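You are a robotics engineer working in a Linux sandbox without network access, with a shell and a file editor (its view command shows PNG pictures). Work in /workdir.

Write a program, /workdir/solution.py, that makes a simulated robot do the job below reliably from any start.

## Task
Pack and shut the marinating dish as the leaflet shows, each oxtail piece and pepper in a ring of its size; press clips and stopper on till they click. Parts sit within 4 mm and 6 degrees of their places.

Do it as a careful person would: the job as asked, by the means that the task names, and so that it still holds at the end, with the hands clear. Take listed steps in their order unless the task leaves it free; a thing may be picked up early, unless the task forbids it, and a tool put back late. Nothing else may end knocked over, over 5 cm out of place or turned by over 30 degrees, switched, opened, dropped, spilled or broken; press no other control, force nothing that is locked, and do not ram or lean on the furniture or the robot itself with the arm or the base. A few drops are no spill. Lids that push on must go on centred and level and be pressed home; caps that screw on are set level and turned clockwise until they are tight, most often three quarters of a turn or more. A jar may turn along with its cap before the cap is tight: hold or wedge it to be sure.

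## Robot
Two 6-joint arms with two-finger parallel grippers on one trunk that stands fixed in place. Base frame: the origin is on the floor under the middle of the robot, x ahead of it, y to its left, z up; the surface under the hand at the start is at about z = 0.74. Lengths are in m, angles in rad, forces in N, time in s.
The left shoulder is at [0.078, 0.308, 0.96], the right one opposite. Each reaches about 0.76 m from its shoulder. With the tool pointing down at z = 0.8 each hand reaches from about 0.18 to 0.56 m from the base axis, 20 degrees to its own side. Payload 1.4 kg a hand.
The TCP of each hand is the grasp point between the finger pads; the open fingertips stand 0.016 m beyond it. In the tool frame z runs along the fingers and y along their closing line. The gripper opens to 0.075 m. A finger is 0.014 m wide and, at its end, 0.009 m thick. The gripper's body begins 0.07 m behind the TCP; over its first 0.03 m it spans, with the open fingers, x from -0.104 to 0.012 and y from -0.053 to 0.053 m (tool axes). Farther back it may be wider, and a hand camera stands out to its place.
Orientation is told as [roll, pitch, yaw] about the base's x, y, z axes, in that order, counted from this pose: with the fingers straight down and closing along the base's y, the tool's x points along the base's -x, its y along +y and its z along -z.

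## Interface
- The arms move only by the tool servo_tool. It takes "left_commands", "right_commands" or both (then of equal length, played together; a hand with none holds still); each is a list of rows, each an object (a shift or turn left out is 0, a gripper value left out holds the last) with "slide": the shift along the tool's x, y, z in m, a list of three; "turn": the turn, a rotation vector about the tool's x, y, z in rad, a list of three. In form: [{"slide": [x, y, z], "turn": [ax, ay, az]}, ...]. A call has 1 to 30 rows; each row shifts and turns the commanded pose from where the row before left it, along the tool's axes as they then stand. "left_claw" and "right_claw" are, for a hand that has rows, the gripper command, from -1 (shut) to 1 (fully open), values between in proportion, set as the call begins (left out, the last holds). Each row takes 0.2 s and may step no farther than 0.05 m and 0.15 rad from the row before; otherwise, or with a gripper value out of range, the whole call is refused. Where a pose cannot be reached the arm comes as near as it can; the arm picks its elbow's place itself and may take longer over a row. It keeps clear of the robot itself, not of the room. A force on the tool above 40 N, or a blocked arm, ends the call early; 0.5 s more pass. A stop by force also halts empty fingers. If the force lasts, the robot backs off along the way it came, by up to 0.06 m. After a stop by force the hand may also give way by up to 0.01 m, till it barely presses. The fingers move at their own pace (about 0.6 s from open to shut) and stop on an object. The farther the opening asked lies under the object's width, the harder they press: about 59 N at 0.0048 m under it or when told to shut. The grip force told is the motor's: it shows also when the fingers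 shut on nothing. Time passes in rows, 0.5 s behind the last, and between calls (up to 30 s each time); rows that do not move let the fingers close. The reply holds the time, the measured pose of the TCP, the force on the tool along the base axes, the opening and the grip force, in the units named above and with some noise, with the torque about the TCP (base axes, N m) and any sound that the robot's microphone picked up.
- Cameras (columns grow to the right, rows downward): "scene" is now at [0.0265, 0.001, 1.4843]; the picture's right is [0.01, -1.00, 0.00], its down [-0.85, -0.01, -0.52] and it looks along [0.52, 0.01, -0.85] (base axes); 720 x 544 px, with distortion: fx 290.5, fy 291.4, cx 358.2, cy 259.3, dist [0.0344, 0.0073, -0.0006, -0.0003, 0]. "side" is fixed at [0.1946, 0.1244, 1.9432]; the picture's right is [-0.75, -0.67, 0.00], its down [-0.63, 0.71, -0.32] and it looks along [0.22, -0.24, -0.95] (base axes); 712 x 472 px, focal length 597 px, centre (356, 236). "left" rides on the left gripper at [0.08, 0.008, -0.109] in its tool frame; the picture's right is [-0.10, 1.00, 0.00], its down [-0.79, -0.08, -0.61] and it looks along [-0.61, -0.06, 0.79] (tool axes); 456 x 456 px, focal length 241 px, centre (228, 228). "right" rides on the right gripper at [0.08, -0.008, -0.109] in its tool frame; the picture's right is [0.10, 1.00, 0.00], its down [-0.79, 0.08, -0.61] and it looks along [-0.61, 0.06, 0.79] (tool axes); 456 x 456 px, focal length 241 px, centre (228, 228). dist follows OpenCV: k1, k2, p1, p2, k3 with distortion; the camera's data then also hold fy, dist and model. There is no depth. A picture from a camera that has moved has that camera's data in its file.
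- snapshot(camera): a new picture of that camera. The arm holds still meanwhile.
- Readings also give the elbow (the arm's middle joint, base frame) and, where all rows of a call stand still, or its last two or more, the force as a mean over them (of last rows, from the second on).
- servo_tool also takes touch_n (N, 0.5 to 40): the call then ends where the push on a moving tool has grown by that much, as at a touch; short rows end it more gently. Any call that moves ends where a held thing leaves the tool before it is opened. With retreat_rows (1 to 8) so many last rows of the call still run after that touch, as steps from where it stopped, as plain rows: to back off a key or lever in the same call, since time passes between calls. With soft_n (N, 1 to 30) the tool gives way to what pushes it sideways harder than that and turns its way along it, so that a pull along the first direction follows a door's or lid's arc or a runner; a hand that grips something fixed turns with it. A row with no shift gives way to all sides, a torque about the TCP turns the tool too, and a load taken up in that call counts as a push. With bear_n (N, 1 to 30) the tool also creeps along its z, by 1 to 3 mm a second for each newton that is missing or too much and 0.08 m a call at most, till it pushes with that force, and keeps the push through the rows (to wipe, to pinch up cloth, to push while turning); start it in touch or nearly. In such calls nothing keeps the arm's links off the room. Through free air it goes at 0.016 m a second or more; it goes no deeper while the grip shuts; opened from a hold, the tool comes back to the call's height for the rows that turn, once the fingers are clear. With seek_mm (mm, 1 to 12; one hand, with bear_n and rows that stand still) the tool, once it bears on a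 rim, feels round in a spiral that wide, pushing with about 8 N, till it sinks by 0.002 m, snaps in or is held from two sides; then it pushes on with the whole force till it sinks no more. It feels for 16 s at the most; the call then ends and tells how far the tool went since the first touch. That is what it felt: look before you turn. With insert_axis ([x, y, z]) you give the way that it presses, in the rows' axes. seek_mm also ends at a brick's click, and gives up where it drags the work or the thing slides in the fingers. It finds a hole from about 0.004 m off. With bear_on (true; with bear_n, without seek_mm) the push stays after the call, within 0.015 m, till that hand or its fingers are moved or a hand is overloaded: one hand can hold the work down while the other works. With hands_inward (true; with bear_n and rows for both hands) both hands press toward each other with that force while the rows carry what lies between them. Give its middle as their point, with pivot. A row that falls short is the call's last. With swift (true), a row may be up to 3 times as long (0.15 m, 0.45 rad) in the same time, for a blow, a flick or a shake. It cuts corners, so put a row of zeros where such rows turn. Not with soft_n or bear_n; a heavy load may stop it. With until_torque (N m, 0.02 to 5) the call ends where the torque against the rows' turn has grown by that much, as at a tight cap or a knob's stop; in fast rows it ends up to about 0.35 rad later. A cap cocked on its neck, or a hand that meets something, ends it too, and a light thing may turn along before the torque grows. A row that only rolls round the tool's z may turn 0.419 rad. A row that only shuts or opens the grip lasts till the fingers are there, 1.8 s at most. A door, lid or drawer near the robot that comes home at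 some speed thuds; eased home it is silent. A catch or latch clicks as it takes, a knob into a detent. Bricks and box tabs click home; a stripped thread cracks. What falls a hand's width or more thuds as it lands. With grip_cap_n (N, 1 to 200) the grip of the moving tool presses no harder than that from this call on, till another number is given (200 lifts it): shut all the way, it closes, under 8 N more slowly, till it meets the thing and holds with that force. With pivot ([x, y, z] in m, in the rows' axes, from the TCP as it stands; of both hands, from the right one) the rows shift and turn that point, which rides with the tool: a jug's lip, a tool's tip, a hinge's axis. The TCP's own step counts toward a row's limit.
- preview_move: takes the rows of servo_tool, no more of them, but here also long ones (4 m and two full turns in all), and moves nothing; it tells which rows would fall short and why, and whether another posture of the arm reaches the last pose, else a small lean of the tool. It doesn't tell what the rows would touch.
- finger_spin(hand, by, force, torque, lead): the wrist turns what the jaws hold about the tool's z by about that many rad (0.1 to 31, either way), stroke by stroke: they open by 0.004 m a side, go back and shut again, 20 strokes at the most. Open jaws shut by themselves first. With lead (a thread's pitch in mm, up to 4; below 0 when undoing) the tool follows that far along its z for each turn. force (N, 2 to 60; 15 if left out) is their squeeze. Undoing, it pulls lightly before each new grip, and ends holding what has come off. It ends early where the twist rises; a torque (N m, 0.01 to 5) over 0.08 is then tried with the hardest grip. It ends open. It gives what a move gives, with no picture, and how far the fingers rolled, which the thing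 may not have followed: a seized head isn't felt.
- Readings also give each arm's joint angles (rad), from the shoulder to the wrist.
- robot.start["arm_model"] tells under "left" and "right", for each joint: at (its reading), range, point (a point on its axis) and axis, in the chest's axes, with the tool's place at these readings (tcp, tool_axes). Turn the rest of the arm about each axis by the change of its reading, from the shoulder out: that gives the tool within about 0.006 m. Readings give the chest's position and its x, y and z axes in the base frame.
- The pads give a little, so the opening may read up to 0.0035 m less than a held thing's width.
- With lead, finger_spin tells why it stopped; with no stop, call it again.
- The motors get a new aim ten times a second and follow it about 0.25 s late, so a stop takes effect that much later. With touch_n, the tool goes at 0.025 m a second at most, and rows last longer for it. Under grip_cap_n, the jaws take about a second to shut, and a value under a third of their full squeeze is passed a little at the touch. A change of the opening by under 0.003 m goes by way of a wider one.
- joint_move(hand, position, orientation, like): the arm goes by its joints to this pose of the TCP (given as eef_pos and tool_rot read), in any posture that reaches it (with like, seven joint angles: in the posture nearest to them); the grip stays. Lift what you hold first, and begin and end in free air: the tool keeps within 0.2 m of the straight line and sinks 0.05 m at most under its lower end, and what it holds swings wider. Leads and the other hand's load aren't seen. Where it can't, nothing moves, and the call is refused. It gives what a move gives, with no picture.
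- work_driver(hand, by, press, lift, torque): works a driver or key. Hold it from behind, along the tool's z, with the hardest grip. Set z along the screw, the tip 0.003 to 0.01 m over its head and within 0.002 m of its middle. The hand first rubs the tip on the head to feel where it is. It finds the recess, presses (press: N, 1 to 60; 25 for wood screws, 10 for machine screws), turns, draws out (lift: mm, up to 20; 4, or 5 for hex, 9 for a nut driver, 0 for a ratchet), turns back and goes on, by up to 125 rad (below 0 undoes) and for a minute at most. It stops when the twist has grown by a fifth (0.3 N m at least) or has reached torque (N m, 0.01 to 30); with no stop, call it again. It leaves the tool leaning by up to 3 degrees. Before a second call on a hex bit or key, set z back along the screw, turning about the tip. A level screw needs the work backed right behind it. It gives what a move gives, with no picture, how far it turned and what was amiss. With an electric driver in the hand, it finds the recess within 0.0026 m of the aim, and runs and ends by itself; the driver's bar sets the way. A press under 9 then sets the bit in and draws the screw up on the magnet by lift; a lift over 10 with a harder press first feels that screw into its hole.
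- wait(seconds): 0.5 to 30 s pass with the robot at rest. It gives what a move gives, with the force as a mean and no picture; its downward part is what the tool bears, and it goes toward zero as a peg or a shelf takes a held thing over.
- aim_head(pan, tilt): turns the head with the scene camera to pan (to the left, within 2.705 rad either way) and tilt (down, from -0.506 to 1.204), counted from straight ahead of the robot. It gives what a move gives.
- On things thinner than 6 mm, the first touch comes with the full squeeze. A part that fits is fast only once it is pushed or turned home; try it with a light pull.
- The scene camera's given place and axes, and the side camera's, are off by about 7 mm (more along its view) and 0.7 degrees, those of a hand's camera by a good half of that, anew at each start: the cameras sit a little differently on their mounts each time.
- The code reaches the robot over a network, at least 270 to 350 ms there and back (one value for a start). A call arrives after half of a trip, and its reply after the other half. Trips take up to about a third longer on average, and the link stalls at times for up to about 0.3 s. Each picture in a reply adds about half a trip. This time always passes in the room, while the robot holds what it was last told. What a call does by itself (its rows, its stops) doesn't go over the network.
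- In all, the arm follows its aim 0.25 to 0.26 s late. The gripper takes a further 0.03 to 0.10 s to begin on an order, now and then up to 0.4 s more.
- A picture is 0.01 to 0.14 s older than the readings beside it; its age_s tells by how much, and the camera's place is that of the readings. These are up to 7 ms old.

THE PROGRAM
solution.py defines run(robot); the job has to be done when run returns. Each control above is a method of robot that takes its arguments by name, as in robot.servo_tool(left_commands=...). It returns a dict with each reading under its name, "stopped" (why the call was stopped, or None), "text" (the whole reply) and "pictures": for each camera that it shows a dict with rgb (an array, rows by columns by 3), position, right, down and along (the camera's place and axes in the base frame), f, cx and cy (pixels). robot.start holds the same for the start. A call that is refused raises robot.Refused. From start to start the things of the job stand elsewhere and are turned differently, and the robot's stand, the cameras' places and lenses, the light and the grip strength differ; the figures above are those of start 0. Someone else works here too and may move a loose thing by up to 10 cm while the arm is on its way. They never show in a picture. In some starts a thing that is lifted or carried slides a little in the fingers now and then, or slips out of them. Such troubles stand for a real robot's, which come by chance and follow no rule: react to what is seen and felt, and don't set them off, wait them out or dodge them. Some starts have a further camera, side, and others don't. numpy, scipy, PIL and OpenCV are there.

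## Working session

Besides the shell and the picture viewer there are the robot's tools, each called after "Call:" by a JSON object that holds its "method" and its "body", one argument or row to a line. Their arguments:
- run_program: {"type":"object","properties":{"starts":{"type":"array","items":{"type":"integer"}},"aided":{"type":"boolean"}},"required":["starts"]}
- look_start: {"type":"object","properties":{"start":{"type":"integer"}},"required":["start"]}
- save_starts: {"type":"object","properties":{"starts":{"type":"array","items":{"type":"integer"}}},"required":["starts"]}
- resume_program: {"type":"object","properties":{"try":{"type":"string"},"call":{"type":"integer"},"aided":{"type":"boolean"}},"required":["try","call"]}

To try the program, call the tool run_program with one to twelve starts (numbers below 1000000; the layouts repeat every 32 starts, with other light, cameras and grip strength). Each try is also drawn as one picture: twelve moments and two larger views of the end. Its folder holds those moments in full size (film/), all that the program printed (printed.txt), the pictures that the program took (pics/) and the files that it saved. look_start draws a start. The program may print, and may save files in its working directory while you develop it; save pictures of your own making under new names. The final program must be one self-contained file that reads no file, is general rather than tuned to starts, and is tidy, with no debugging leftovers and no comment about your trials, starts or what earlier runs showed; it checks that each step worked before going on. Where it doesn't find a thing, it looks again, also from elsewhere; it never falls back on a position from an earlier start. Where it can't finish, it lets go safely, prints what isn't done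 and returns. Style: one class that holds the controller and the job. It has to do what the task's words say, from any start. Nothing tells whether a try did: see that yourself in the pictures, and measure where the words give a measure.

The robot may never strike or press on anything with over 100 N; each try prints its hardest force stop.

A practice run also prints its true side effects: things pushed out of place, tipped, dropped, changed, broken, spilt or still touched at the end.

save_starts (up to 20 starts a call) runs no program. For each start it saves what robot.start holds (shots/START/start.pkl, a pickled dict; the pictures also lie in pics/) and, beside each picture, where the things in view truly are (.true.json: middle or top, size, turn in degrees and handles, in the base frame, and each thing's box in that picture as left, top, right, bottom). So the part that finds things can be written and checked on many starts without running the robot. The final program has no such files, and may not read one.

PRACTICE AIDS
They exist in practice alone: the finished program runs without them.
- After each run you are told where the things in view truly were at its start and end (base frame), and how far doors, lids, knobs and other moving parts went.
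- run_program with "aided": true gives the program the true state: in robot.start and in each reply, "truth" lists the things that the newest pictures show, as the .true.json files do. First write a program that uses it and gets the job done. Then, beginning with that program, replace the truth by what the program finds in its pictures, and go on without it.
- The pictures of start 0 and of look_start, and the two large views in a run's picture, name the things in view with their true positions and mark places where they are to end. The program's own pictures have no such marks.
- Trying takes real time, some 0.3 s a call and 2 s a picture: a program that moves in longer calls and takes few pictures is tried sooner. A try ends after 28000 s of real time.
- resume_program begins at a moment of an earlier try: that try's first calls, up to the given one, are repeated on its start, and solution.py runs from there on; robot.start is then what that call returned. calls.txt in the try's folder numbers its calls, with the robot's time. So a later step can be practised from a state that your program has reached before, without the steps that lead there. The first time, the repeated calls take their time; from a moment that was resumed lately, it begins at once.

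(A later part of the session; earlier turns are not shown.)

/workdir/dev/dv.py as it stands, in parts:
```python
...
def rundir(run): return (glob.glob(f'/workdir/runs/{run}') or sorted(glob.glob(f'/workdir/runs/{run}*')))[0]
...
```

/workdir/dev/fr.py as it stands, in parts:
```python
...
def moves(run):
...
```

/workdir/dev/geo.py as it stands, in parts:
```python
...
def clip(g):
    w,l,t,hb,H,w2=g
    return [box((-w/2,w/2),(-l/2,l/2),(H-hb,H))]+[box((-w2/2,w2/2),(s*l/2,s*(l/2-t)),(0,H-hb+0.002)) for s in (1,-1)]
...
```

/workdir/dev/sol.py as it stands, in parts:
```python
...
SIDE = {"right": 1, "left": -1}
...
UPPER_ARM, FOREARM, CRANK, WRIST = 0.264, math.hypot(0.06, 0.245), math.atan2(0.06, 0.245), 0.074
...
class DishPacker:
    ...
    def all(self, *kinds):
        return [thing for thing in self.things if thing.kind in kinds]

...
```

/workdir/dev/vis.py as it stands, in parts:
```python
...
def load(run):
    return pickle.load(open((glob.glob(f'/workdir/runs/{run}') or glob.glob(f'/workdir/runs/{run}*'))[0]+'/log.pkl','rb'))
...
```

```bash
cd /workdir/dev; sed -n 420,540p src/e_job.py; cat src/a_geom.py
```

```text
        return off < leeway if kind in FOOD else off + 0.04 * abs(miss[5]) < leeway and highest < 0.009

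    def confirm(self, carry, tool):
        """Look where the thing has come to rest, and set it right if need be; it is done only once it is on its seat."""
        hand, thing, site, kind = carry.hand, carry.thing, carry.site, carry.thing.kind
        if kind in CLICKING and not self.clicked():     # its click is the proof, unless it was heard to pop off since
            thing.seat = None
        if kind in CLICKING or thing.seat or not site.final:
            return
        for may_correct in (True, True, True, False):
            eye = self.tool(hand) @ self.arms[hand].mount
            steep = kind in FOOD and apart(eye, thing.pose) < math.tan(36 * DEG) * (eye[2, 3] - thing.pose[2, 3] - 0.03)
            points = apply(thing.pose, thing.hull()) if kind in FOOD else None
            view, host_pose = self.host_in_view(hand, site.host, self.look(hand) if steep else None, points=points)
            miss = self.measure(view, host_pose, thing, site)
            if miss is None:
                raise Setback("the " + kind.name + " is not where it was put", thing)
            leeway = min((2.0 if kind is RACK else 1.8) + 0.4 * thing.tries, 3.4) * MM
            thing.seat, thing.tries = site if self.sits(kind, miss, leeway) else None, thing.tries + 1
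            if thing.seat or kind is LID or not may_correct or np.linalg.norm(miss[:2]) > 0.008:
                return
            tool = self.correct(carry, tool)

    def inspect(self, kinds):
        """Look whether these things are all still on their seats; those that are not count as loose again."""
        things = self.all(*kinds)
        host = things[0].seat.host
        hand = min(SIDE, key=lambda hand: np.linalg.norm(host.pose[:3, 3] - SHOULDER[hand]))
        self.park(OTHER[hand])
        view, host_pose = self.host_in_view(hand, host)
        for thing in things:
            miss = self.measure(view, host_pose, thing, thing.seat)
            if miss is None or not self.sits(thing.kind, miss, 3.0 * MM):
                miss = self.measure(*self.host_in_view(hand, host, points=apply(thing.pose, thing.hull())), thing, thing.seat)
                if miss is None or not self.sits(thing.kind, miss, 3.2 * MM):
                    free = np.isfinite(self.direct(thing, thing.seat, self.options(thing, thing.pose)).cost)
                    thing.seat = None if free or miss is None or not self.sits(thing.kind, miss, 5 * MM) else thing.seat
        return all(thing.seat for thing in things)

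    # ------------------------------------------------------------ the job

    def let_go(self):
        """Free both hands: what is still held goes back to where it came from."""
        for hand, arm in self.arms.items():
            if arm.holds and self.gap(hand) < arm.held_gap - 0.008:
                self.things.remove(arm.holds)
                arm.holds = None
            if thing := arm.holds:
                back = thing.pose @ np.linalg.inv(arm.in_hand)
                if apart(self.tool(hand), back) > 0.02 and not thing.seat:
                    self.straight(hand, shift(z=np.clip(0.87 - self.tool(hand)[2, 3], 0, 0.07)) @ self.tool(hand), end_lag=0)
                    self.travel(hand, shift(z=self.rise(thing.pose)) @ back)
                if not thing.seat:
                    self.touch_down(hand, back, exact=False)
                self.release(hand)
            elif self.tool(hand)[2, 3] < 0.85:
                self.drive(hand, [], 3, gap=self.gap(hand) + 0.008)
                self.straight(hand, shift(z=min(0.07, 0.87 - self.tool(hand)[2, 3])) @ self.tool(hand))

    def to_do(self):
        """The leaflet's steps that are not done, each with its empty seats."""
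        def empty(kind, offset):
            return not any(thing.seat and apart(thing.seat.offset, offset) < 0.01 for thing in self.all(kind))

        steps = [(kind, host, [offset for offset in offsets if empty(kind, offset)], depth) for kind, host, offsets, depth in STEPS]
        return [entry for entry in steps if entry[2]]

    def advance(self):
        """Make the next move of the job; False once all is done."""
        if not self.to_do():
            return False
        kind, host, offsets, depth = self.to_do()[0]
        if kind is LID and not self.food_checked:
            self.food_checked = self.inspect(FOOD)
            return True
        self.scan(OXTAIL if kind in OXTAIL else (kind,))
        if not self.loose(kind):
            raise Setback("a " + kind.name + " is not to be seen")
        for hand, arm in self.arms.items():
            if not arm.calibrated and (hand == "left" or kind is not RACK):
                self.calibrate(hand)
        host, middle = self.one(host), np.eye(4)
        if host.kind is RACK:       # the rack has some play: food goes halfway between its ring and where that belongs
            seat = host.seat.pose()
            middle = step(between(host.pose, seat @ turn(2, self.spin_on(seat, host))) / 2)
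        carry = self.plan(self.loose(kind), [Site(host, middle @ offset, depth, True) for offset in offsets])
        if not self.arms[carry.hand].calibrated:
            self.calibrate(carry.hand)
            return True
        self.park(OTHER[carry.hand])
        if self.grasp(carry):
            self.confirm(carry, self.put(carry))
        return True

    def attempt(self, *moves):
        """The result of the last of these moves, or None if one of them meets with a setback."""
        try:
            return [move() for move in moves][-1]
        except (Setback, self.robot.Refused) as setback:
            print("Setback:", setback.args[0])
            self.shunned += [(hand, self.tool(hand)) for hand, arm in self.arms.items() if not arm.parked]
            self.things = [thing for thing in self.things if thing.seat or thing not in setback.args[1:]]
            return None

    def run(self):
        self.call("aim_head", pan=-0.12, tilt=1.0)
        busy, idle, most = None, 0, 0
        while busy is not False and idle < PATIENCE:
            busy = self.attempt(self.advance) if busy else self.attempt(self.let_go, self.survey, self.advance)
            seated = sum(thing.seat is not None for thing in self.things)
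            idle, most = 0 if seated > most else idle + 1, max(most, seated)
        self.attempt(self.let_go)
        for hand in SIDE:
            self.attempt(lambda: self.park(hand))
        missing = ", ".join(f"{len(offsets)} x {kind.name}" for kind, _, offsets, _ in self.to_do())
        print("Not done: " + missing if missing else "The dish is packed and shut.")


def run(robot):
    DishPacker(robot).run()
"""Pack the marinating dish with rack, peppers and oxtail, then shut it with lid, clips and stopper."""
import copy
import math
from dataclasses import dataclass, field, replace

import cv2
import numpy as np
from scipy.optimize import least_squares, linear_sum_assignment
from scipy.spatial.transform import Rotation

MM = 0.001
DEG = math.pi / 180
TABLE = 0.74
SIDE = {"right": 1, "left": -1}
OTHER = {"right": "left", "left": "right"}


# ---------------------------------------------------------------- poses (4 x 4 matrices)

def shift(x=0.0, y=0.0, z=0.0):
    pose = np.eye(4)
    pose[:3, 3] = x, y, z
    return pose


def turn(axis, angle):
    """Turn about axis 0, 1 or 2; an array of angles gives an array of poses."""
    angle = np.asarray(angle, float)
    pose = np.tile(np.eye(4), angle.shape + (1, 1))
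    i, j = (axis + 1) % 3, (axis + 2) % 3
    pose[..., i, i] = pose[..., j, j] = np.cos(angle)
    pose[..., j, i] = np.sin(angle)
    pose[..., i, j] = -np.sin(angle)
    return pose


def upright(x, y, z, yaw=0.0):
    return shift(x, y, z) @ turn(2, yaw)


def step(twist):
    """The pose that a shift (first three numbers) and a rotation vector (last three) lead to."""
    pose = shift(*twist[:3])
    pose[:3, :3] = cv2.Rodrigues(np.array(twist[3:6], float))[0]
    return pose


def between(a, b):
    """The step from pose a to pose b, in the axes of a."""
    pose = np.linalg.solve(a, b)
    return np.r_[pose[:3, 3], Rotation.from_matrix(pose[:3, :3]).as_rotvec()]


def apply(pose, points):
    return np.asarray(points) @ pose[:3, :3].T + pose[:3, 3]


def spread_over(poses, points):
    return points @ poses[:, :3, :3].transpose(0, 2, 1) + poses[:, None, :3, 3]


def heading(pose):
    return math.atan2(pose[1, 0] - pose[0, 1], pose[0, 0] + pose[1, 1])


def lean(pose):
    return math.acos(min(1.0, max(-1.0, pose[2, 2])))


def apart(a, b):
    return math.hypot(a[0, 3] - b[0, 3], a[1, 3] - b[1, 3])


def wrap(angle, period=2 * math.pi):
    return (angle + period / 2) % period - period / 2


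DOWN = np.diag([-1.0, 1.0, -1.0, 1.0])


# ---------------------------------------------------------------- the arms

SHOULDER = {"right": np.array([0.06, -0.3, 0.96]), "left": np.array([0.06, 0.3, 0.96])}
UPPER_ARM, FOREARM, CRANK, WRIST = 0.264, math.hypot(0.06, 0.245), math.atan2(0.06, 0.245), 0.074
FLANGE = np.array([0.044, 0.0, 0.1663])
LOWEST = np.array([-2.4, -1.536, CRANK, -1.536, -1.536, -2.059])
HIGHEST = np.array([2.4, 2.059, 3.054, 1.536, 1.536, 2.059])
STIFFNESS = np.array([80.0, 80.0, 80.0, 10.0, 10.0, 10.0])      # N m a radian


def forward(hand, q):
    return (upright(*SHOULDER[hand], q[0]) @ shift(0.02) @ turn(1, q[1]) @ shift(z=UPPER_ARM) @ turn(1, q[2])
            @ shift(-0.06, 0, 0.245) @ turn(1, q[3]) @ shift(z=WRIST) @ turn(0, q[4]) @ turn(2, q[5]) @ shift(*FLANGE))


def inverse(hand, pose):
    """Joint angles for one tool pose or an array of them; a pose too far away gives a straight elbow."""
    axes = pose[..., :3, :3]
    wrist = pose[..., :3, 3] - axes @ FLANGE - SHOULDER[hand]
    swing = np.arctan2(wrist[..., 1], wrist[..., 0])
    m = turn(2, -swing)[..., :3, :3] @ axes
    pitch = np.arctan2(m[..., 0, 2], m[..., 2, 2]) % (2 * math.pi)
    out = np.hypot(wrist[..., 0], wrist[..., 1]) - 0.02 - WRIST * np.sin(pitch)
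    up = wrist[..., 2] - WRIST * np.cos(pitch)
    bend = np.arccos(np.clip((out ** 2 + up ** 2 - UPPER_ARM ** 2 - FOREARM ** 2) / (2 * UPPER_ARM * FOREARM), -1, 1))
    raised = np.arctan2(out, up) - np.arctan2(FOREARM * np.sin(bend), UPPER_ARM + FOREARM * np.cos(bend))
    return np.stack([swing, raised, bend + CRANK, pitch - raised - bend - CRANK,
                     np.arcsin(np.clip(-m[..., 1, 2], -1, 1)), np.arctan2(m[..., 1, 0], m[..., 1, 1])], -1)


def give(hand, q):
    """By how much the joints' aims must lead for each newton that the tool is to push along x, y and z."""
    slopes = np.array([(forward(hand, q + 1e-5 * axis) - forward(hand, q))[:3, 3] / 1e-5 for axis in np.eye(6)])
    return slopes / STIFFNESS[:, None]


def gripper_outline():
    """Points on the edges of the shut gripper, and for each the way in which it moves as the jaws open."""
    def line(a, b, spacing):
        return np.linspace(a, b, int(np.linalg.norm(np.subtract(a, b)) / spacing) + 2)

    steps = [(16, -7, 7, 9.5, 4.5), (4.5, -34, 7, 10, 4.5), (-13, -54, 8, 18, 5), (-32.5, -104, 12, 20, 8)]
    finger = np.vstack([np.vstack([line((fin, y, z), (back, y, z), spacing) for y in (0, thick)]
                                  + [[(x, thick / 2, z) for x in (fin, back)]]
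                                  + [[(x, y, z - 9) for x in (fin, back) for y in (0, thick)]])
                        for z, fin, back, thick, spacing in steps])
    body = [line((x, -53, z), (x, 53, z), 18) for x in (-104, 12) for z in (-62, -100)]
    body += [line((-104, y, -62), (12, y, -62), 18) for y in (-53, 53)]
    body += [line((12, y, -102), (66, y, -102), 14) for y in (-14, 14)]
    body += [line((x, -22, z), (x, 22, z), 15) for x, z in ((62, -104), (82, -92), (100, -108), (98, -132))]
    body = np.vstack(body)
    points = np.vstack([finger, finger * (1, -1, 1), body]) * MM
    return points, np.outer(np.repeat([0.5, -0.5, 0.0], [len(finger), len(finger), len(body)]), (0, 1, 0))


GRIPPER, GRIPPER_OPENS = gripper_outline()
FINGER = np.array([(x, y, z) for z, fin, back, thick in ((16, -7, 7, 9), (-24, -37, 9, 14), (-54, -104, 12, 17))
                   for x in (fin, back) for y in (0, thick)]) * MM     # as the camera sees it, level by level
WIDEST = 0.075
PINCH = 0.010       # how far beyond the TCP the pads hold a part


@dataclass
class Block:
    """An obstacle: a box about the origin of its pose, with rounded upright edges."""
    pose: np.ndarray
    half: np.ndarray
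    corner: float = 0.0

    def distance(self, points):
        over = np.abs((points - self.pose[:3, 3]) @ self.pose[:3, :3]) - self.half
        x, y, z = over[..., 0] + self.corner, over[..., 1] + self.corner, over[..., 2]
        flat = np.hypot(np.maximum(x, 0), np.maximum(y, 0)) + np.minimum(np.maximum(x, y), 0) - self.corner
        return np.hypot(np.maximum(flat, 0), np.maximum(z, 0)) + np.minimum(np.maximum(flat, z), 0)


def clearance(points, blocks, enough):
    """For each row of points, the least distance to the table and to the blocks, as far as it is under enough."""
    cloud = points.reshape(-1, 3)
    x, y, z = np.ascontiguousarray(cloud.T)
    least = np.minimum(z - TABLE, enough)
    low, high = np.array([x.min(), y.min(), z.min()]), np.array([x.max(), y.max(), z.max()])
    for block in blocks:
        middle, reach = block.pose[:3, 3], np.abs(block.pose[:3, :3]) @ block.half + enough
        if (low < middle + reach).all() and (high > middle - reach).all():
            near = np.flatnonzero(z < middle[2] + reach[2])
            near = near[(np.abs(x[near] - middle[0]) < reach[0]) & (np.abs(y[near] - middle[1]) < reach[1])]
            least[near] = np.minimum(least[near], block.distance(cloud[near]))
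    return least.reshape(points.shape[:-1]).min(-1)
```

```bash
cd /workdir/dev; cat src/d_survey.py; cat fr.py; cat pdev.py
```

```text
    # ------------------------------------------------------------ knowing where things are

    def all(self, *kinds):
        return [thing for thing in self.things if thing.kind in kinds]

    def loose(self, *kinds):
        return [thing for thing in self.all(*kinds) if not thing.seat]

    def one(self, kind):
        if not self.all(kind):
            raise Setback("the " + kind.name + " is not to be seen")
        return self.all(kind)[0]

    def stand(self, thing, pose):
        """Note a thing's new pose; what is seated on it goes along."""
        for other in self.things:
            if other.seat and other.seat.host is thing:
                self.stand(other, pose @ np.linalg.solve(thing.pose, other.pose))
        thing.pose = upright(*pose[:3, 3], heading(pose))

    def update(self, thing, pose):
        """Note a thing's new place on its level; what it is seated on goes along too."""
        pose = upright(*pose[:2, 3], thing.pose[2, 3], heading(pose))
        if thing.seat:
            self.update(thing.seat.host, pose @ np.linalg.solve(thing.pose, thing.seat.host.pose))
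        else:
            self.stand(thing, pose)

    def grounds(self, kind):
        """What a thing of this kind may stand on, highest first: (pose, half length, half width)."""
        out = [(lid.pose @ shift(z=LID_TOP * MM), 0.125, 0.082) for lid in self.all(LID) if kind not in (LID, RACK, TRAY)]
        for dish in self.all(DISH):
            if kind in (LID, RACK):
                out.append((dish.pose @ shift(z=(RIM - 4) * MM), 0.125, 0.082))
            elif kind is not TRAY:
                out.append((dish.pose @ shift(z=(FLOOR + PLATE) * MM), 0.121, 0.078))
        return out + [(tray.pose @ shift(z=0.004), 0.115, 0.072) for tray in self.all(TRAY) if kind is not TRAY]

    def spot(self, view, kinds):
        """The things of these kinds that the picture shows, best first; those that are known stay as they are."""
        kind, height = kinds[-1], kinds[-1].patch[1] * MM
        dish = self.all(DISH)
        found = []
        for unlike, size, pose in patches(kind, view, TABLE):
            if kinds == OXTAIL:
                unlike = min(unlike, max(0.3, unlike - 0.35))
            pixel = view.pixels(pose[:3, 3] + (0, 0, height))
            if unlike > 0.6 or not -0.8 < pose[1, 3] < 0.58:
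                continue
            same = [thing for thing in self.all(*kinds)
                    if np.linalg.norm((view.on_level(pixel, thing.pose[2, 3] + height) - thing.pose[:3, 3])[:2]) < 0.024]
            for ground, half_x, half_y in self.grounds(kind):
                point = view.on_level(pixel, ground[2, 3] + height) - (0, 0, height)
                if (np.abs(apply(np.linalg.inv(ground), point)[:2]) < (half_x, half_y)).all():
                    pose = upright(*point, heading(pose))
                    if kind is RACK and self.in_dish(pose) and abs(math.sin(heading(pose) - heading(ground))) < 0.15:
                        pose = dish[0].pose @ shift(z=FLOOR * MM)
                    break
            far = max(0.0, apart(pose, dish[0].pose) - 0.45) if dish else 0.0
            found.append((0.0, same[0]) if same else (unlike + 3 * far, Thing(kind, pose, size)))
        return [thing for _, thing in sorted(found, key=lambda entry: entry[0]) if not thing.seat]

    def restock(self, view, kinds, everywhere=True):
        """Bring the list of loose things of these kinds up to date; the head's picture shows nearly all of the table."""
        wanted = sum(COUNT[kind] for kind in kinds) - len(self.all(*kinds)) + len(self.loose(*kinds))
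        if wanted:
            old, seen = self.loose(*kinds), self.spot(view, kinds)
            kept = list(dict.fromkeys(seen + old if everywhere else old + seen))[:wanted]
            self.things = [thing for thing in self.things if thing not in old] + kept
            for thing in kept:
                if thing not in old and thing.kind in (LID, TRAY):
                    turns = np.arange(0, 180, 3) if thing.kind is LID else np.arange(-9, 10, 3)
                    guess = search(thing.kind, view, thing.pose, 0.009, turns * DEG, 0.003)
                    thing.pose = fit(thing.kind, view, guess, [0.01, 0.01, 1e-4, 1e-4, 1e-4, 0.1], (3, 2)).pose
            self.rank_oxtail()

    def rank_oxtail(self):
        """Of the pieces whose size no hand has seen from close by, the smallest are taken for the small ones."""
        small = COUNT[SMALL] - sum(not thing.size for thing in self.all(SMALL))
        for rank, thing in enumerate(sorted((t for t in self.all(*OXTAIL) if t.size), key=lambda t: t.size)):
            thing.kind = SMALL if rank < small else LARGE

    def find_dish(self, view):
        clear = view.hidden.copy()
        for thing in self.loose(LID, TRAY):
            if thing.pose[2, 3] < TABLE + 0.03:
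                view.hide(apply(thing.pose, thing.hull()))
        known = self.all(DISH)
        if known:
            guess = search(DISH, view, known[0].pose, 0.16, np.arange(-40, 41, 5) * DEG, 0.008)
        else:
            guess = search(DISH, view, upright(0.42, -0.1, TABLE), 0.32, np.arange(0, 180, 7.5) * DEG, 0.012)
        guess = search(DISH, view, guess, 0.012, np.arange(-6, 7, 2) * DEG, 0.002)
        sight = fit(DISH, view, guess, [0.01, 0.01, 1e-4, 1e-4, 1e-4, 0.1], (3, 2))
        view.hidden = clear
        if sight.support < 0.5:
            return
        if not known:
            self.things.append(Thing(DISH, sight.pose))
        elif apart(sight.pose, known[0].pose) > 0.014 or abs(wrap(heading(sight.pose) - heading(known[0].pose))) > 4 * DEG:
            self.update(known[0], sight.pose)

    def hide_leaflets(self, view):
        for block in self.leaflets:
            face = apply(block.pose, [(-0.05, y, z) for y in (-0.215, 0.215) for z in (-0.15, 0.15)])
            if view.local(face)[:, 2].min() > 0.02:
                view.hide(face)

    def survey(self):
        """Park both arms and see with the head's camera where everything is."""
        for hand in SIDE:
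            self.park(hand)
        picture = self.call("snapshot", camera="scene")["pictures"]["scene"]
        view = View(picture, camera_of(picture))
        self.leaflets = self.leaflets or [Block(shift(*foot) @ turn(1, 31 * DEG) @ shift(0.05, 0, 0.15), np.array([0.05, 0.21, 0.15]))
                                          for foot in leaflet_feet(view)]
        self.hide_leaflets(view)
        first = not self.all(DISH)
        if not first:
            self.find_dish(view)
        for kind in (TRAY, RACK, LID):
            self.restock(view, (kind,))
        if first:
            self.find_dish(view)
        for kinds in ((PEPPER,), OXTAIL, (CLIP,), (STOPPER,)):
            self.restock(view, kinds)
        if self.things:
            span = np.vstack([apply(thing.pose, thing.hull()) for thing in self.things])[:, 1]
            self.flanks = [Block(shift(0.6, y, TABLE), np.array([0.42, 0.3, 0.11]))
                           for y in (max(span.max(), 0.3) + 0.42, min(span.min(), -0.5) - 0.42)]
        return view

    def scan(self, kinds):
        """Go over the table with the hands' cameras till all things of these kinds are found."""
        def missing():
            return len(self.all(*kinds)) < sum(COUNT[kind] for kind in kinds)

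        if missing():
            self.survey()
        for x, y in ((x, y) for x in (0.19, 0.4, 0.6) for y in (-0.28, -0.08, -0.48, 0.12, 0.32)):
            hand = "right" if y < 0 else "left"
            if missing() and self.arms[hand].calibrated:
                self.park(OTHER[hand])
                try:
                    view = self.go_and_look(hand, box(x / MM, y / MM, 60, 110, TABLE / MM, TABLE / MM))
                except Setback:
                    continue
                self.hide_leaflets(view)
                self.restock(view, kinds, everywhere=False)

    def in_dish(self, pose):
        return any((np.abs(between(dish.pose, pose)[:2]) < (0.125, 0.082)).all() for dish in self.all(DISH))

    def guise(self, thing, alone=False):
        """How the thing looks now: behind glass the rack is known by its rings, and parts that are joined are seen as one."""
        parts = [(thing, thing.kind.layers)]
        for rack in self.all(RACK):
            if rack.seat and thing.kind in (RACK, DISH) and not alone:
                parts = [(rack, [RING_WALLS]), (self.one(DISH), DISH.layers)]
            elif thing is rack and self.in_dish(rack.pose) and rack.pose[2, 3] < TABLE + 0.04:
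                parts = [(rack, [RING_WALLS])]
        if thing.kind is LID and thing.seat:
            parts += [(part, part.kind.layers) for part in self.all(DISH) + self.all(CLIP) if part.seat or part.kind is DISH]
        layers, holes = {}, None
        for part, shown in parts:
            place = np.linalg.solve(thing.pose, part.pose)
            for colour, least, solids in shown:
                layers.setdefault((colour, least if colour != "glass" else 0.05), []).extend(apply(place, s) for s in solids)
            holes = holes if part.kind.holes is None else apply(place, part.kind.holes)
        return replace(thing.kind, layers=[(*key, solids) for key, solids in layers.items()], holes=holes)

    def unobstructed(self, view, thing):
        """The picture without the pixels where other things are in front of this one."""
        view = copy.copy(view)
        view.hidden = view.hidden.copy()
        for arm in self.arms.values():
            if arm.holds not in (None, thing) and arm.holds.kind is not LID:
                view.hide(apply(view.tool @ arm.in_hand, arm.holds.hull()))
        for food in self.all(*FOOD) if thing.kind in (RACK, DISH) else ():
            if food.seat:
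                view.hide(apply(food.pose, food.hull()))
        return view

    def locate(self, view, thing, span=0.024, free=False):
        """The thing's pose in a hand's picture, or None if it is not within about that span of where it should be."""
        kind, looks, view = thing.kind, self.guise(thing), self.unobstructed(view, thing)
        if kind in FLAT:
            spread = [0.01, 0.01, 0.012, 0.1, 0.1, 0.1] if free else [0.01, 0.01, 0.002, 0.01, 0.01, span * 4]
        else:
            spread = [0.01, 0.01, 0.001, 0.005, 0.005, 0.3 if kind.swing else 1e-4]
        yaws = np.linspace(-1, 1, 7 if kind.swing else 1) * kind.swing * (min(span / 0.024, 1) if kind in FLAT else 1)
        guesses = [search(looks, view, thing.pose, span, YAWS if kind in OXTAIL else yaws, min(0.003, span / 3))]
        if kind in OXTAIL:
            guesses = [search(looks, view, guesses[0] @ turn(2, yaw), 0.008, yaws[1::2], 0.002) for yaw in YAWS[::2]]
        reaches = (3, 2, 2) if span < 0.005 else (6, 5, 3, 2, 2) if kind in FLAT else (5, 3, 2)
        sights = [fit(looks, view, guess, spread, reaches) for guess in guesses]
        sight = max(sights, key=lambda s: s.contrast + 0.02 * (not thing.size) * math.cos(heading(s.pose) - heading(thing.pose)))
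        blur = np.sqrt(np.diag(np.linalg.inv(sight.weight + np.diag(np.power(spread, -2.0))))[:2]).max()
        least_seen, most_blur = (0.08, 0.003) if kind in FLAT else (0.5, 0.002)
        return sight.pose if sight.support > 0.45 and sight.seen > least_seen and blur < most_blur else None

    def look_closely(self, view, thing, span=0.024):
        """Bring a loose thing's pose up to date from a hand's picture, and tell the size of oxtail by its curry."""
        for _, size, pose in patches(LARGE, view, thing.pose[2, 3]) if thing.size and thing.kind in OXTAIL else ():
            whole = view.shows(view.pixels(apply(pose, lathe((size / 2 / MM + 5, 32))))).all()
            if thing.size and whole and size > 0.025 and apart(pose, thing.pose) < 0.028:
                thing.kind, thing.pose, thing.size = LARGE if size > 0.041 else SMALL, pose, 0.0
                self.rank_oxtail()
        pose = self.locate(view, thing, span)
        if pose is not None:
            self.update(thing, pose)
        return pose
from dv import *
def rd(r,h):
    a,b,c=r[h+'_tool_rot'];return upright(*r[h+'_eef_pos'],c)@turn(1,b)@turn(0,a)@DOWN
def moves(run):
    L=pickle.load(open(rundir(run)+'/log.pkl','rb'));aim={h:rd(L[0][2],h) for h in SIDE};last=dict(aim);out=[];bad={h:False for h in SIDE}
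    for k,(n,a,r) in enumerate(L):
        if n!='servo_tool': continue
        for h in SIDE:
            if h+'_commands' in a:
                A=[aim[h]]
                for row in a[h+'_commands']: A.append(A[-1]@step(np.r_[row.get('slide',[0,0,0]),row.get('turn',[0,0,0])]))
                aim[h]=A[-1];cut=r['stopped'] or 'out of reach' in r['text'] or 'would meet' in r['text']
                if cut: aim[h]=rd(r,h);bad[h]=True
                if not bad[h]: out.append(dict(k=k,h=h,A=inverse(h,np.array(A)),q0=inverse(h,last[h]),q=inverse(h,rd(r,h)),gap=r[h+'_finger_gap'],ff=r[h+'_finger_force'],F=r[h+'_contact_force'],T=rd(r,h),t=r['time_s'],raw=r[h+'_joint angles']))
            last[h]=rd(r,h)
    return out
if __name__=='__main__':
  for run in sys.argv[1:]:
    M=moves(run)
    for h in SIDE:
        m=[x for x in M if x['h']==h and len(x['A'])<31 and x['T'][2,3]>0.8];print(run,h,len(m))
        for j in range(6):
            s=''
            for sg in (1,-1):
                a=np.array([(x['A'][-1,j]-x['q'][j])*1000 for x in m if sg*(x['q'][j]-x['q0'][j])>.004 and (sg*np.diff(x['A'][:,j])[-6:]>-1e-5).all()])
                if len(a): s+=f'  {"+-"[sg<0]} n{len(a):3d} med {np.median(a):6.1f} sd {a.std():5.1f}'
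            print('  j',j+1,s)
def tp(t):
    P=tpose(t);return P@turn(2,math.pi/2) if kindof(t) in (CLIP,LARGE,SMALL) else P
_fit=fit;_last=[None];_all=[]
def fit(*a,**k):
    _last[0]=_fit(*a,**k);_all.append(_last[0]);return _last[0]
def f1(x): return '['+' '.join('%.1f'%v for v in np.ravel(x))+']'
class Dev(DishPacker):
    def note(s,*a):
        s.f.write(f"{len(s.robot.log)-1} {s.state['time_s']:.0f}s "+' '.join(map(str,a))+'\n');s.f.flush()
    def true(s,kind,pose):
        c=[t for t in s.robot.truth or [] if kindof(t) is kind or (kind in OXTAIL and kindof(t) in OXTAIL)]
        t=min(c,key=lambda t:apart(tp(t),pose)) if c else None
        return t if t and apart(tp(t),pose)<.08 else None
    def err(s,kind,pose):
        t=s.true(kind,pose)
        if not t: return ''
        return 'err'+f1(np.r_[(pose[:3,3]-tp(t)[:3,3])/MM,wrap(heading(pose)-heading(tp(t)),2*math.pi if kind in OXTAIL else math.pi)/DEG])+(' WRONGSIZE' if kindof(t) is not kind else '')
    def rel(s,c):
        TP=s.held(c.hand) if s.arms[c.hand].holds else c.thing.pose
        t=s.true(c.thing.kind,TP);h=c.site.host and s.true(c.site.host.kind,c.site.host.pose)
        if not(t and h): return ''
        H=tp(h);H=H@turn(2,math.pi*round(wrap(heading(c.site.host.pose)-heading(H))/math.pi))
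        e=between(H@c.site.offset@turn(2,c.spin),tp(t));y=wrap(heading(tp(t))-heading(H@c.site.offset@turn(2,c.spin)),math.pi)
        P=np.linalg.solve(H@c.site.offset@turn(2,c.spin),tp(t))
        return 'TRUE'+f1(np.r_[P[:3,3]/MM,y/DEG])+f" tilt {t['tilt']}"+(' EST'+f1(np.linalg.solve(c.site.pose()@turn(2,c.spin),TP)[:3,3]/MM))
    def call(s,name,**k):
        r=super().call(name,**k)
        if r.get('heard') or r.get('stopped') or 'out of reach' in r['text'] or 'would meet' in r['text']: s.note('  !!',r.get('heard',''),r.get('stopped') or '',*[l[:200] for l in r['text'].split('\n') if 'reach' in l or 'would meet' in l])
        return r
    def look(s,h):
        v=super().look(h);s.robot.log[-1][1].update(camera_pose=v.camera,tool=v.tool,hidden=np.packbits(v.hidden),tag='',items=[]);v.items=s.robot.log[-1][1]['items'];return v
    def sg(s):
        g=_last[0];return f'sup {g.support:.2f} c{g.contrast:.2f} seen {g.seen:.2f} h{g.holes}'
    def locate(s,view,thing,*a,**k):
        _all.clear();p=super().locate(view,thing,*a,**k);_last[0]=next((g for g in _all if g.pose is p),None) or max(_all,key=lambda g:g.contrast);q=_last[0].pose
        if hasattr(view,'items'): view.items.append((thing.kind.name,q))
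        s.note('   locate',thing.kind.name,'NONE' if p is None else '',s.sg(),'moved',f1(mmdeg(between(thing.pose,q))),s.err(thing.kind,q));return p
    def check_hold(s,h,view,**k):
        arm=s.arms[h];b=arm.in_hand.copy();super().check_hold(h,view,**k);q=view.tool@arm.in_hand;view.items.append((arm.holds.kind.name,q))
        s.note('   hold',s.sg(),'gap %.1f'%(s.gap(h)/MM),'moved',f1(mmdeg(between(b,arm.in_hand))),s.err(arm.holds.kind,q))
    def calibrate(s,h):
        super().calibrate(h);s.note('calibrated',h,f1(s.arms[h].errors[:6]/DEG),f1(mmdeg(s.arms[h].errors[6:12])),f1(mmdeg(s.arms[h].errors[12:18])))
    def survey(s):
        v=super().survey();s.note('survey',len(s.things),' '.join(f'{t.kind.name[:4]}{s.err(t.kind,t.pose)[3:]}' for t in s.things if not t.seat and t.kind is not TRAY));return v
    def plan(s,*a):
        t=_tm.process_time();c=super().plan(*a);g=c.grip
        s.note('PLAN',c.thing.kind.name,f1(c.thing.pose[:3,3]/MM),c.hand,'seat' if c.site.final else 'REST',f1(c.site.pose()[:3,3]/MM),f'cost {c.cost:.1f} w{g.width} face {c.facing/DEG:.0f} tilt {c.tilt/DEG:.0f} spin {c.spin/DEG:.0f}',f'skew {g.skew/DEG:.0f} roll {g.roll/DEG:.0f}' if g.plain else '','SLIDE'+f1(mmdeg(between(s.one(DISH).pose,c.slide))) if c.slide is not None else '','cpu %.1f'%(_tm.process_time()-t));return c
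    def st(s,h): return f"F{f1(s.state[h+'_contact_force'])} M{f1(np.array(s.state[h+'_torque'][:2])*10)} lag{f1((s.arms[h].aim[:3,3]-s.reading(h)[:3,3])/MM)}"
    def lower(s,h,goal,heights,**k):
        m=super().lower(h,goal,heights,**k);s.note('  lower',f1(np.array(heights)/MM),'at',f1((s.tool(h)-goal)[:3,3]/MM),s.st(h));return m
    def push(s,h,goal,lag,*a,**k):
        r=super().push(h,goal,lag,*a,**k);s.note('  push',a,'at',f1((s.tool(h)-goal)[:3,3]/MM),f1(mmdeg(between(goal,s.tool(h)))[3:]),s.st(h));return r
    def grasp(s,c):
        r=super().grasp(c);s.note(' take',r,'gap %.1f'%(s.gap(c.hand)/MM));return r
    def take_aim(s,c,*a,**k):
        g=super().take_aim(c,*a,**k);s.note('  aim: tool off',f1(mmdeg(between(g,s.tool(c.hand)))),'world',f1((s.tool(c.hand)-g)[:3,3]/MM),s.rel(c));return g
    def sits(s,kind,miss,l):
        r=super().sits(kind,miss,l);s.note('  sits',kind.name,r,f1(mmdeg(miss)));return r
    def advance(s):
        _os.makedirs('states',exist_ok=True);open(f'states/{len(s.robot.log)-1}.pkl','wb').write(dump_state(s));return super().advance()
    def correct(s,c,t):
        s.note(' CORRECT',c.thing.kind.name,s.rel(c));return super().correct(c,t)
    def confirm(s,c,t):
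        try: super().confirm(c,t)
        finally: s.note(' CONFIRM',c.thing.kind.name,bool(c.thing.seat),s.rel(c))
_init=Setback.__init__
def run(robot):
    r=Logged(robot)
    if RESUME:
        r.start=dict(r.start,pictures={h:dict(position=[0,0,0],right=[1,0,0],down=[0,1,0],along=[0,0,1]) for h in SIDE});r.log+=[('pad',{},{})]*RESUME[0]
        for k,v in RESUME[2].items(): r.start.setdefault(k,v)
    s=Dev(r);s.f=open('notes.txt','w')
    if RESUME: load_state(s,_b64.b64decode(RESUME[1]))
    def init(e,*a): _init(e,*a);s.note('SETBACK',a[0])
    Setback.__init__=init
    try: s.probe() if hasattr(s,'probe') else s.run()
    finally:
        r.log[0]=('start',{},dict(r.log[0][2],pictures={n:dict(p,rgb=cv2.imencode('.jpg',p['rgb'])[1]) for n,p in r.log[0][2]['pictures'].items() if 'rgb' in p}))
        r.save();s.note('END')
```

```bash
cd /workdir/dev; cat > f3.py <<'EOF'
from fr import *
# lag after moves in which a joint clearly moved, regress on gravity features
runs=sys.argv[1:]
for run in runs:
    M=moves(run)
    for h in SIDE:
        m=[x for x in M if x['h']==h and len(x['A'])<31 and x['T'][2,3]>0.80]
        print(run,h,len(m))
        for j in range(6):
            X=[];Y=[]
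            for x in m:
                d=x['q'][j]-x['q0'][j];sg=np.sign(d)
                if abs(d)>.003 and (sg*np.diff(x['A'][:,j])[-8:]>-1e-5).all() and np.linalg.norm(x['A'][-1]-x['A'][-2])<1e-9:
                    q=x['q'];a2,a3,a4=q[1],q[1]+q[2]-CRANK,q[1]+q[2]+q[3]
                    g=[np.sin(a2),np.sin(a3),np.sin(a4),np.cos(a4)*np.cos(q[5]),np.sin(q[4]),np.sin(q[5])]
                    X.append([sg,1]+g+[sg*np.sin(a2),sg*np.sin(a3), sg*np.abs(x['A'][-2,j]-x['A'][-4,j])]);Y.append((x['A'][-1,j]-q[j])*1000)
            if len(Y)<30: continue
            X=np.array(X);Y=np.array(Y)
            r=least_squares(lambda p:X@p-Y,np.zeros(X.shape[1]),loss='soft_l1',f_scale=.5)
            print('  j',j+1,len(Y),np.round(r.x,1),'mad %.2f'%(1.48*np.median(np.abs(r.fun))))
EOF
python f3.py 024_start9 024_start20 024_start19
```

```text
024_start9 right 13
024_start9 left 168Traceback (most recent call last):
  File "/workdir/dev/f3.py", line 16, in <module>
    X.append([sg,1]+g+[sg*np.sin(a2),sg*np.sin(a3), sg*np.abs(x['A'][-2,j]-x['A'][-4,j])]);Y.append((x['A'][-1,j]-q[j])*1000)
                                                                           ~~~~~~^^^^^^
IndexError: index -4 is out of bounds for axis 0 with size 3
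```

```bash
cd /workdir/dev; sed -i "s/x\['A'\]\[-4,j\]/x['A'][max(-4,-len(x['A'])),j]/" f3.py; python f3.py 024_start9 024_start20 024_start19
```

```text
024_start9 right 13
024_start9 left 168
  j 1 68 [ 7.3 -3.5  4.6  1.7  5.8  1.3 -4.  -0.8  3.7 -8.7 35.6] mad 1.98
  j 2 121 [ 11.6  18.9  -1.3 -16.9 -13.6   1.2   6.3   1.3   8.  -10.3  26.6] mad 4.78
  j 3 143 [ 10.8 -45.9  -0.4  39.8  21.5  -0.7  -5.6  -0.5   9.5 -14.    9.7] mad 7.08
  j 4 136 [-23.2  16.3 -15.2  -0.7 -14.4  -1.   20.4   1.   -2.5  29.4  62.7] mad 5.38
  j 5 47 [ 13.4 -18.9  -0.3  18.8   4.8   1.2   0.4  -1.1   1.1 -12.3  40.7] mad 1.81
  j 6 64 [-1.8 -0.6  5.9 -1.3 -2.7  1.3 -5.2 -0.3  1.8  3.1 38.8] mad 2.52
024_start20 right 251
  j 1 90 [-7.3 -5.6  3.1  4.1  0.7  0.9 -0.6 -0.1 -2.3 11.2 10.3] mad 1.88
  j 2 171 [ 8.9  0.4 -4.9  3.1  0.1  4.1  7.3 -3.1  3.2 -3.1 20. ] mad 5.58
  j 3 173 [  7.   22.7   7.6 -27.9   5.3   0.3  -0.4   0.1   6.   -6.2  15.9] mad 5.94
  j 4 168 [  2.5 -21.7 -12.2  33.1 -15.7  -1.4   1.6  -0.2   1.6   1.7  27.1] mad 6.23
  j 5 70 [ 1.9 -7.6 -2.7  8.5  1.2  0.5 -6.2  5.1  4.3 -1.7 56.3] mad 3.85
  j 6 99 [ 3.4  0.9  0.9  4.4  2.7  4.4 -2.2 -0.4  1.7 -3.8 43.7] mad 2.57
024_start20 left 96
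  j 1 35 [  8.2   4.4  -6.6   0.3   0.3  -0.3   1.9  -2.2   6.6 -11.9  16.4] mad 1.54
  j 2 68 [ 10.3  17.4 -13.6 -16.2  -8.   -6.9  -3.5   0.8   5.   -7.7  52. ] mad 4.05
  j 3 79 [ 14.9 -25.7  13.7  34.5  -3.6  12.8  20.   -0.7   1.2 -12.8  18.8] mad 7.76
  j 4 76 [  6.4 -22.8  -7.   15.1   9.8  -9.5   0.7   2.1  -2.    1.  -10. ] mad 6.79
  j 6 35 [  8.1  15.    0.2 -17.2  -2.   -4.2   2.3  -2.    2.6  -8.1  38.7] mad 0.72
024_start19 right 62
  j 1 40 [-0.8 -0.1  2.8 -1.9 -1.9 -1.3 -0.3 -1.3  4.8 -0.7 36.2] mad 2.33
  j 2 49 [ -1.5   4.3  -3.9 -12.7   6.6  -6.3 -11.7   0.3   7.6   6.9 -16. ] mad 2.39
  j 3 51 [ 19.4   8.6   7.1   1.  -10.7   6.6   8.6   2.   -7.3 -15.2  31. ] mad 4.30
  j 4 55 [ 26.   -8.1  -5.4   6.9   1.8  -0.7 -34.5  -0.6  -4.2 -22.2  -9.4] mad 4.79
024_start19 left 95
  j 1 42 [ 11.9  -1.8  -3.6   3.3  10.2   0.2   2.   -0.4  -0.1 -10.3  15. ] mad 1.64
  j 2 69 [ 33.1 -10.5   1.6  10.1   5.2   1.1  -1.4  -2.3   5.  -31.4  16.9] mad 3.83
  j 3 86 [  7.   -7.2 -17.3  14.3 -16.7  -3.6   3.9   3.2  14.6 -15.2  49.1] mad 6.56
  j 4 78 [  9.2   9.7  -0.4  -6.4   9.5   0.9 -13.   -1.   -1.   -1.9 -19. ] mad 4.84
  j 5 34 [-11.  -30.2  -6.3  33.4  -3.9  -1.2   0.6   0.3   1.3  11.3  16.9] mad 1.53
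  j 6 42 [ 15.4 -14.4  -4.2  13.4   9.3   0.4   1.4   1.   -3.4 -11.7  22.5] mad 1.82
```

```bash
cd /workdir/dev; cat > f4.py <<'EOF'
from fr import *
M=moves(sys.argv[1]);lo,hi=map(int,sys.argv[2:4])
f=lambda v:' '.join('%6.1f'%x for x in v)
for x in M:
    if lo<=x['k']<=hi:
        print('%3d'%x['k'],x['h'][0],'n%2d'%(len(x['A'])-1),'z%4.0f'%(x['T'][2,3]*1000),'dq',f(np.clip((x['q']-x['q0'])*1000,-999,999)),'| lag',f((x['A'][-1]-x['q'])*1000))
EOF
python f4.py 024_start20 85 150
```

```text
 85 r n 8 z 845 dq   -1.6 -139.7  -85.5  223.4   -0.7   -1.5 | lag   -0.1   -9.9   -5.7   11.0    0.5   -0.4
 87 r n22 z 958 dq -999.0  -90.9 -347.3  425.4   26.8 -999.0 | lag   -5.6   -5.2   -1.7    6.1   -3.1   -1.4
 89 l n27 z 816 dq -999.0  999.0 -999.0 -314.3  -10.6  -28.5 | lag   -3.2    7.0    1.8  -13.0   -5.3   -4.2
 91 l n 6 z 802 dq   -2.6   -9.1   75.1  -68.9   -3.4   -0.5 | lag    0.0   -7.1   22.1  -20.7   -4.5   -1.5
 92 l n 7 z 782 dq    3.0   -2.1   82.6  -86.5   -0.7   -0.8 | lag    1.6    1.8   10.3  -13.3   -2.9    1.8
 93 l n 6 z 767 dq    0.8   21.4   17.9  -34.4    0.6    0.6 | lag    3.6    5.5    0.3   -7.5   -2.0    4.6
 94 l n 3 z 764 dq    2.6    4.4    3.4   -8.8   -1.1    2.5 | lag    1.0    1.0   -3.1    1.3   -0.9    2.1
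 95 l n 6 z 808 dq    0.3  -30.4 -117.4  159.9   -1.2    0.0 | lag    1.0  -17.2   10.9   -6.5    0.3    2.3
 96 l n25 z 813 dq  893.6 -890.5  999.0 -387.5 -354.7 -999.0 | lag    4.1    7.3   -0.7   -3.1    2.7   -0.3
 98 l n10 z 774 dq    2.7  107.8   53.4 -162.2    0.4    2.9 | lag    3.6   11.6   -0.0   -8.3    2.5    1.1
 99 l n 6 z 762 dq    0.2   38.3    7.7  -44.1   -0.7   -0.5 | lag    2.8   21.8    4.1  -24.7    3.0    2.8
100 l n 2 z 762 dq    0.7   -1.2    1.6   -3.1   -0.1    1.6 | lag    2.9   12.8   -1.6   -5.2    2.5   -0.5
101 l n 3 z 762 dq   -0.2    1.7   -1.0    1.4   -0.8   -0.9 | lag    3.1   11.1   -0.6   -6.6    3.3    0.4
102 l n 7 z 806 dq   -4.0 -128.4  -50.4  189.2   -0.8   -1.9 | lag    4.4   -4.7    2.1   -9.9    1.6    3.0
103 l n23 z 815 dq  -37.7  118.2 -199.7  226.7  379.3  999.0 | lag   -1.9    1.6    7.8   -6.2   -2.9    5.1
105 l n 5 z 806 dq   10.0   13.2   21.4  -30.9   -0.8   13.9 | lag    3.1    9.4    7.3  -14.0   -4.9    9.8
106 l n 7 z 780 dq    6.7   68.9   24.3  -92.0   -7.5    9.5 | lag    1.6    5.8    7.8  -12.4    0.5    5.0
107 l n 6 z 768 dq   -0.8   27.4   17.4  -49.2    2.3    1.4 | lag   -2.3    9.8    1.4   -7.3    3.6   -1.3
108 l n 3 z 767 dq    0.4    5.2   -1.1   -0.4    4.0   -1.5 | lag   -2.8    4.6    2.5   -6.9   -0.4    0.2
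109 l n 6 z 814 dq   -2.6 -119.1  -48.1  170.7   -0.5   -0.6 | lag    0.0   -1.8   -3.4    2.0    0.1    1.0
110 l n24 z 855 dq -999.0  521.3 -999.0  539.1    0.7 -999.0 | lag   -0.9   -2.1   14.8  -12.0    0.4   -8.1
112 l n 7 z 834 dq   -1.4    0.5   83.7  -85.2    0.3   -7.4 | lag   -1.6    7.4    1.6   -7.7    0.1   -1.8
113 l n 9 z 799 dq   -1.7   46.8   54.6 -101.4    0.0   -1.6 | lag   -0.3    9.6    1.1   -8.9   -0.3    6.0
115 l n 4 z 791 dq   -0.5    9.3   13.8  -26.1    0.1    5.5 | lag    0.7    8.9   -0.7   -4.1   -0.2    2.5
116 l n 6 z 783 dq    1.0   18.5   -1.1   -8.5   -0.7    1.0 | lag    1.5   10.9   15.6  -29.1    0.7   -2.1
117 l n 2 z 783 dq   -0.4   -1.5    1.6   -0.1    0.0   -0.4 | lag    1.1   10.4   -2.4   -3.9   -0.2    2.9
118 l n 3 z 782 dq    1.1    3.8   -2.2    1.6    1.7    1.1 | lag    0.1    6.7   -0.1   -5.5   -1.9    1.8
119 l n 7 z 843 dq    0.4  -62.0 -130.9  196.0   -0.2    0.4 | lag   -0.1  -12.9    9.4   -2.6   -1.5   -1.1
121 l n 2 z 845 dq   -1.0   -3.2   -3.1    8.1   -2.2    0.9 | lag    1.3  -11.7    3.3    0.5    0.6   -2.0
122 l n 8 z 828 dq    0.9   -1.9   74.1  -92.2    0.5   -1.2 | lag    0.6    4.5    8.0   -8.5    0.8   -3.0
123 l n 8 z 796 dq   -0.6   40.1   52.2  -82.3   -0.7   -0.6 | lag    1.3    9.0    0.6   -3.5    1.7   -3.4
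124 l n 6 z 784 dq    1.5   24.7    2.0  -21.5    2.7   -0.4 | lag   -0.3    7.7    8.5  -13.2   -0.1   -3.6
125 l n 3 z 781 dq   -1.8    7.4   -0.4   -2.0   -0.2   -4.8 | lag    1.5    0.3    8.9  -11.2    0.1    1.2
126 l n 3 z 787 dq   -1.2   -2.8  -19.5   38.3   -1.1    0.8 | lag    2.8  -17.3   10.0  -10.6    1.2    0.4
127 l n 4 z 794 dq   -5.8  -14.9   -1.2   -8.2   -3.3   -3.1 | lag   -0.2  -17.1   18.5  -19.2    4.0    2.3
128 l n 6 z 786 dq    2.3   -2.9   37.8  -53.7    3.2   -1.7 | lag    0.4    7.0    6.7  -12.4    3.6    5.7
129 l n 2 z 786 dq   -2.3  -10.3   22.3  -18.1   -1.6   -0.4 | lag    2.1   -6.8   -3.8   -1.0    5.6    2.6
130 l n 4 z 802 dq    0.4  -24.7  -21.4   43.2    0.2    0.3 | lag    1.9   -7.7   -7.7    6.8    5.4    2.4
131 l n 5 z 799 dq    2.4   20.5  -25.6   22.4    3.9    4.5 | lag    1.7    2.9    1.4   -2.0    2.6    2.4
132 l n 7 z 780 dq    1.6   21.0   38.5  -50.5   -0.6   -0.3 | lag    1.9   13.6  -10.8    1.3    0.4    2.6
133 l n 2 z 780 dq   -0.6   -1.0    1.1   -0.1    0.0   -0.6 | lag    2.3    3.8    0.3   -1.9    2.6    2.9
134 l n 4 z 791 dq   -0.7  -16.4  -12.0   40.4   -0.8   -0.6 | lag    3.0   -6.3  -11.2    7.8    3.3    3.7
135 l n 4 z 799 dq    3.7    7.7  -50.3   20.7    1.4    2.6 | lag    2.3    6.7   -5.7    1.1    0.5    3.9
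136 l n 7 z 780 dq    1.3   35.4   12.5  -30.9   -1.2    1.4 | lag    1.4    5.0    5.0  -13.1   -1.2    2.7
137 l n 2 z 780 dq   -1.3   -0.1   -1.5   -0.4    0.2   -2.3 | lag    3.6    6.8   -4.2    1.5    0.3    6.2
138 l n 3 z 780 dq    1.4    1.4   -2.3    1.1    1.9    1.5 | lag    2.2    5.4   -1.9    0.4   -1.7    4.7
139 l n 7 z 844 dq    0.4  -54.3 -154.0  220.3   -0.9    2.5 | lag   -0.3  -20.2   21.5  -13.5   -1.0   -3.6
141 l n16 z 821 dq  778.1 -467.3  898.9 -733.0  -10.2  999.0 | lag   -0.5    6.6    2.7   -4.5    6.6    5.5
143 l n 5 z 809 dq    1.9   20.0   22.6  -36.7    5.1    7.6 | lag    2.8    8.0    0.6   -4.9    9.1    6.8
144 l n 7 z 788 dq    1.9   47.0   21.5  -70.5    5.2    4.8 | lag    2.0   11.9    4.3  -11.5    6.3    3.3
145 l n 6 z 772 dq   -1.0   34.0   19.4  -51.3    0.3    1.0 | lag   -1.4   11.9    0.7   -9.0    3.3   -1.3
146 l n 3 z 770 dq   -0.5    3.3    3.2   -4.5    2.9   -0.5 | lag   -0.9    8.6   -2.5   -4.5    0.4   -0.8
148 l n 6 z 813 dq    0.9  -92.8  -52.0  157.8   -0.1   -1.1 | lag   -1.5   -6.9   -8.6    4.1    0.6    0.6
149 l n20 z 857 dq -995.0  300.0 -700.5  478.5 -204.5 -835.2 | lag   -4.8   -1.7    5.7   -8.2   -9.9   -0.9
```

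```bash
cd /workdir/dev; cat > f5.py <<'EOF'
from fr import *
L=pickle.load(open(rundir(sys.argv[1])+'/log.pkl','rb'));lo,hi=map(int,sys.argv[2:4]);h=sys.argv[4]
f=lambda v:' '.join('%6.1f'%x for x in v)
p=None
for k,(n,a,r) in enumerate(L):
    if lo<=k<=hi:
        q=np.array(r[h+'_joint angles']);P=np.array(r[h+'_eef_pos'])
        rows=a.get(h+'_commands',[])
        if p is not None: print(k,n[:5],'%2d'%len(rows),'dt%4.1f'%(r['time_s']-p[2]),'dP',f((P-p[1])*1000),'dq',f((q-p[0])*1000),'gap %.1f'%(r[h+'_finger_gap']*1000))
        p=q,P,r['time_s']
print(L[lo+3][2]['text'])
EOF
python f5.py 024_start20 101 128 left
```

```text
102 servo  7 dt 2.3 dP   -1.5   -1.8   44.2 dq    2.0 -129.0    0.0  -50.0  191.0    0.0    0.0 gap 38.4
103 servo 23 dt 5.6 dP    2.9    5.2    9.0 dq   39.0  118.0    0.0 -199.0  225.0 -378.0 -2281.0 gap 47.2Traceback (most recent call last):
  File "/workdir/dev/f5.py", line 7, in <module>
    q=np.array(r[h+'_joint angles']);P=np.array(r[h+'_eef_pos'])
               ~^^^^^^^^^^^^^^^^^^^
KeyError: 'left_joint angles'
```

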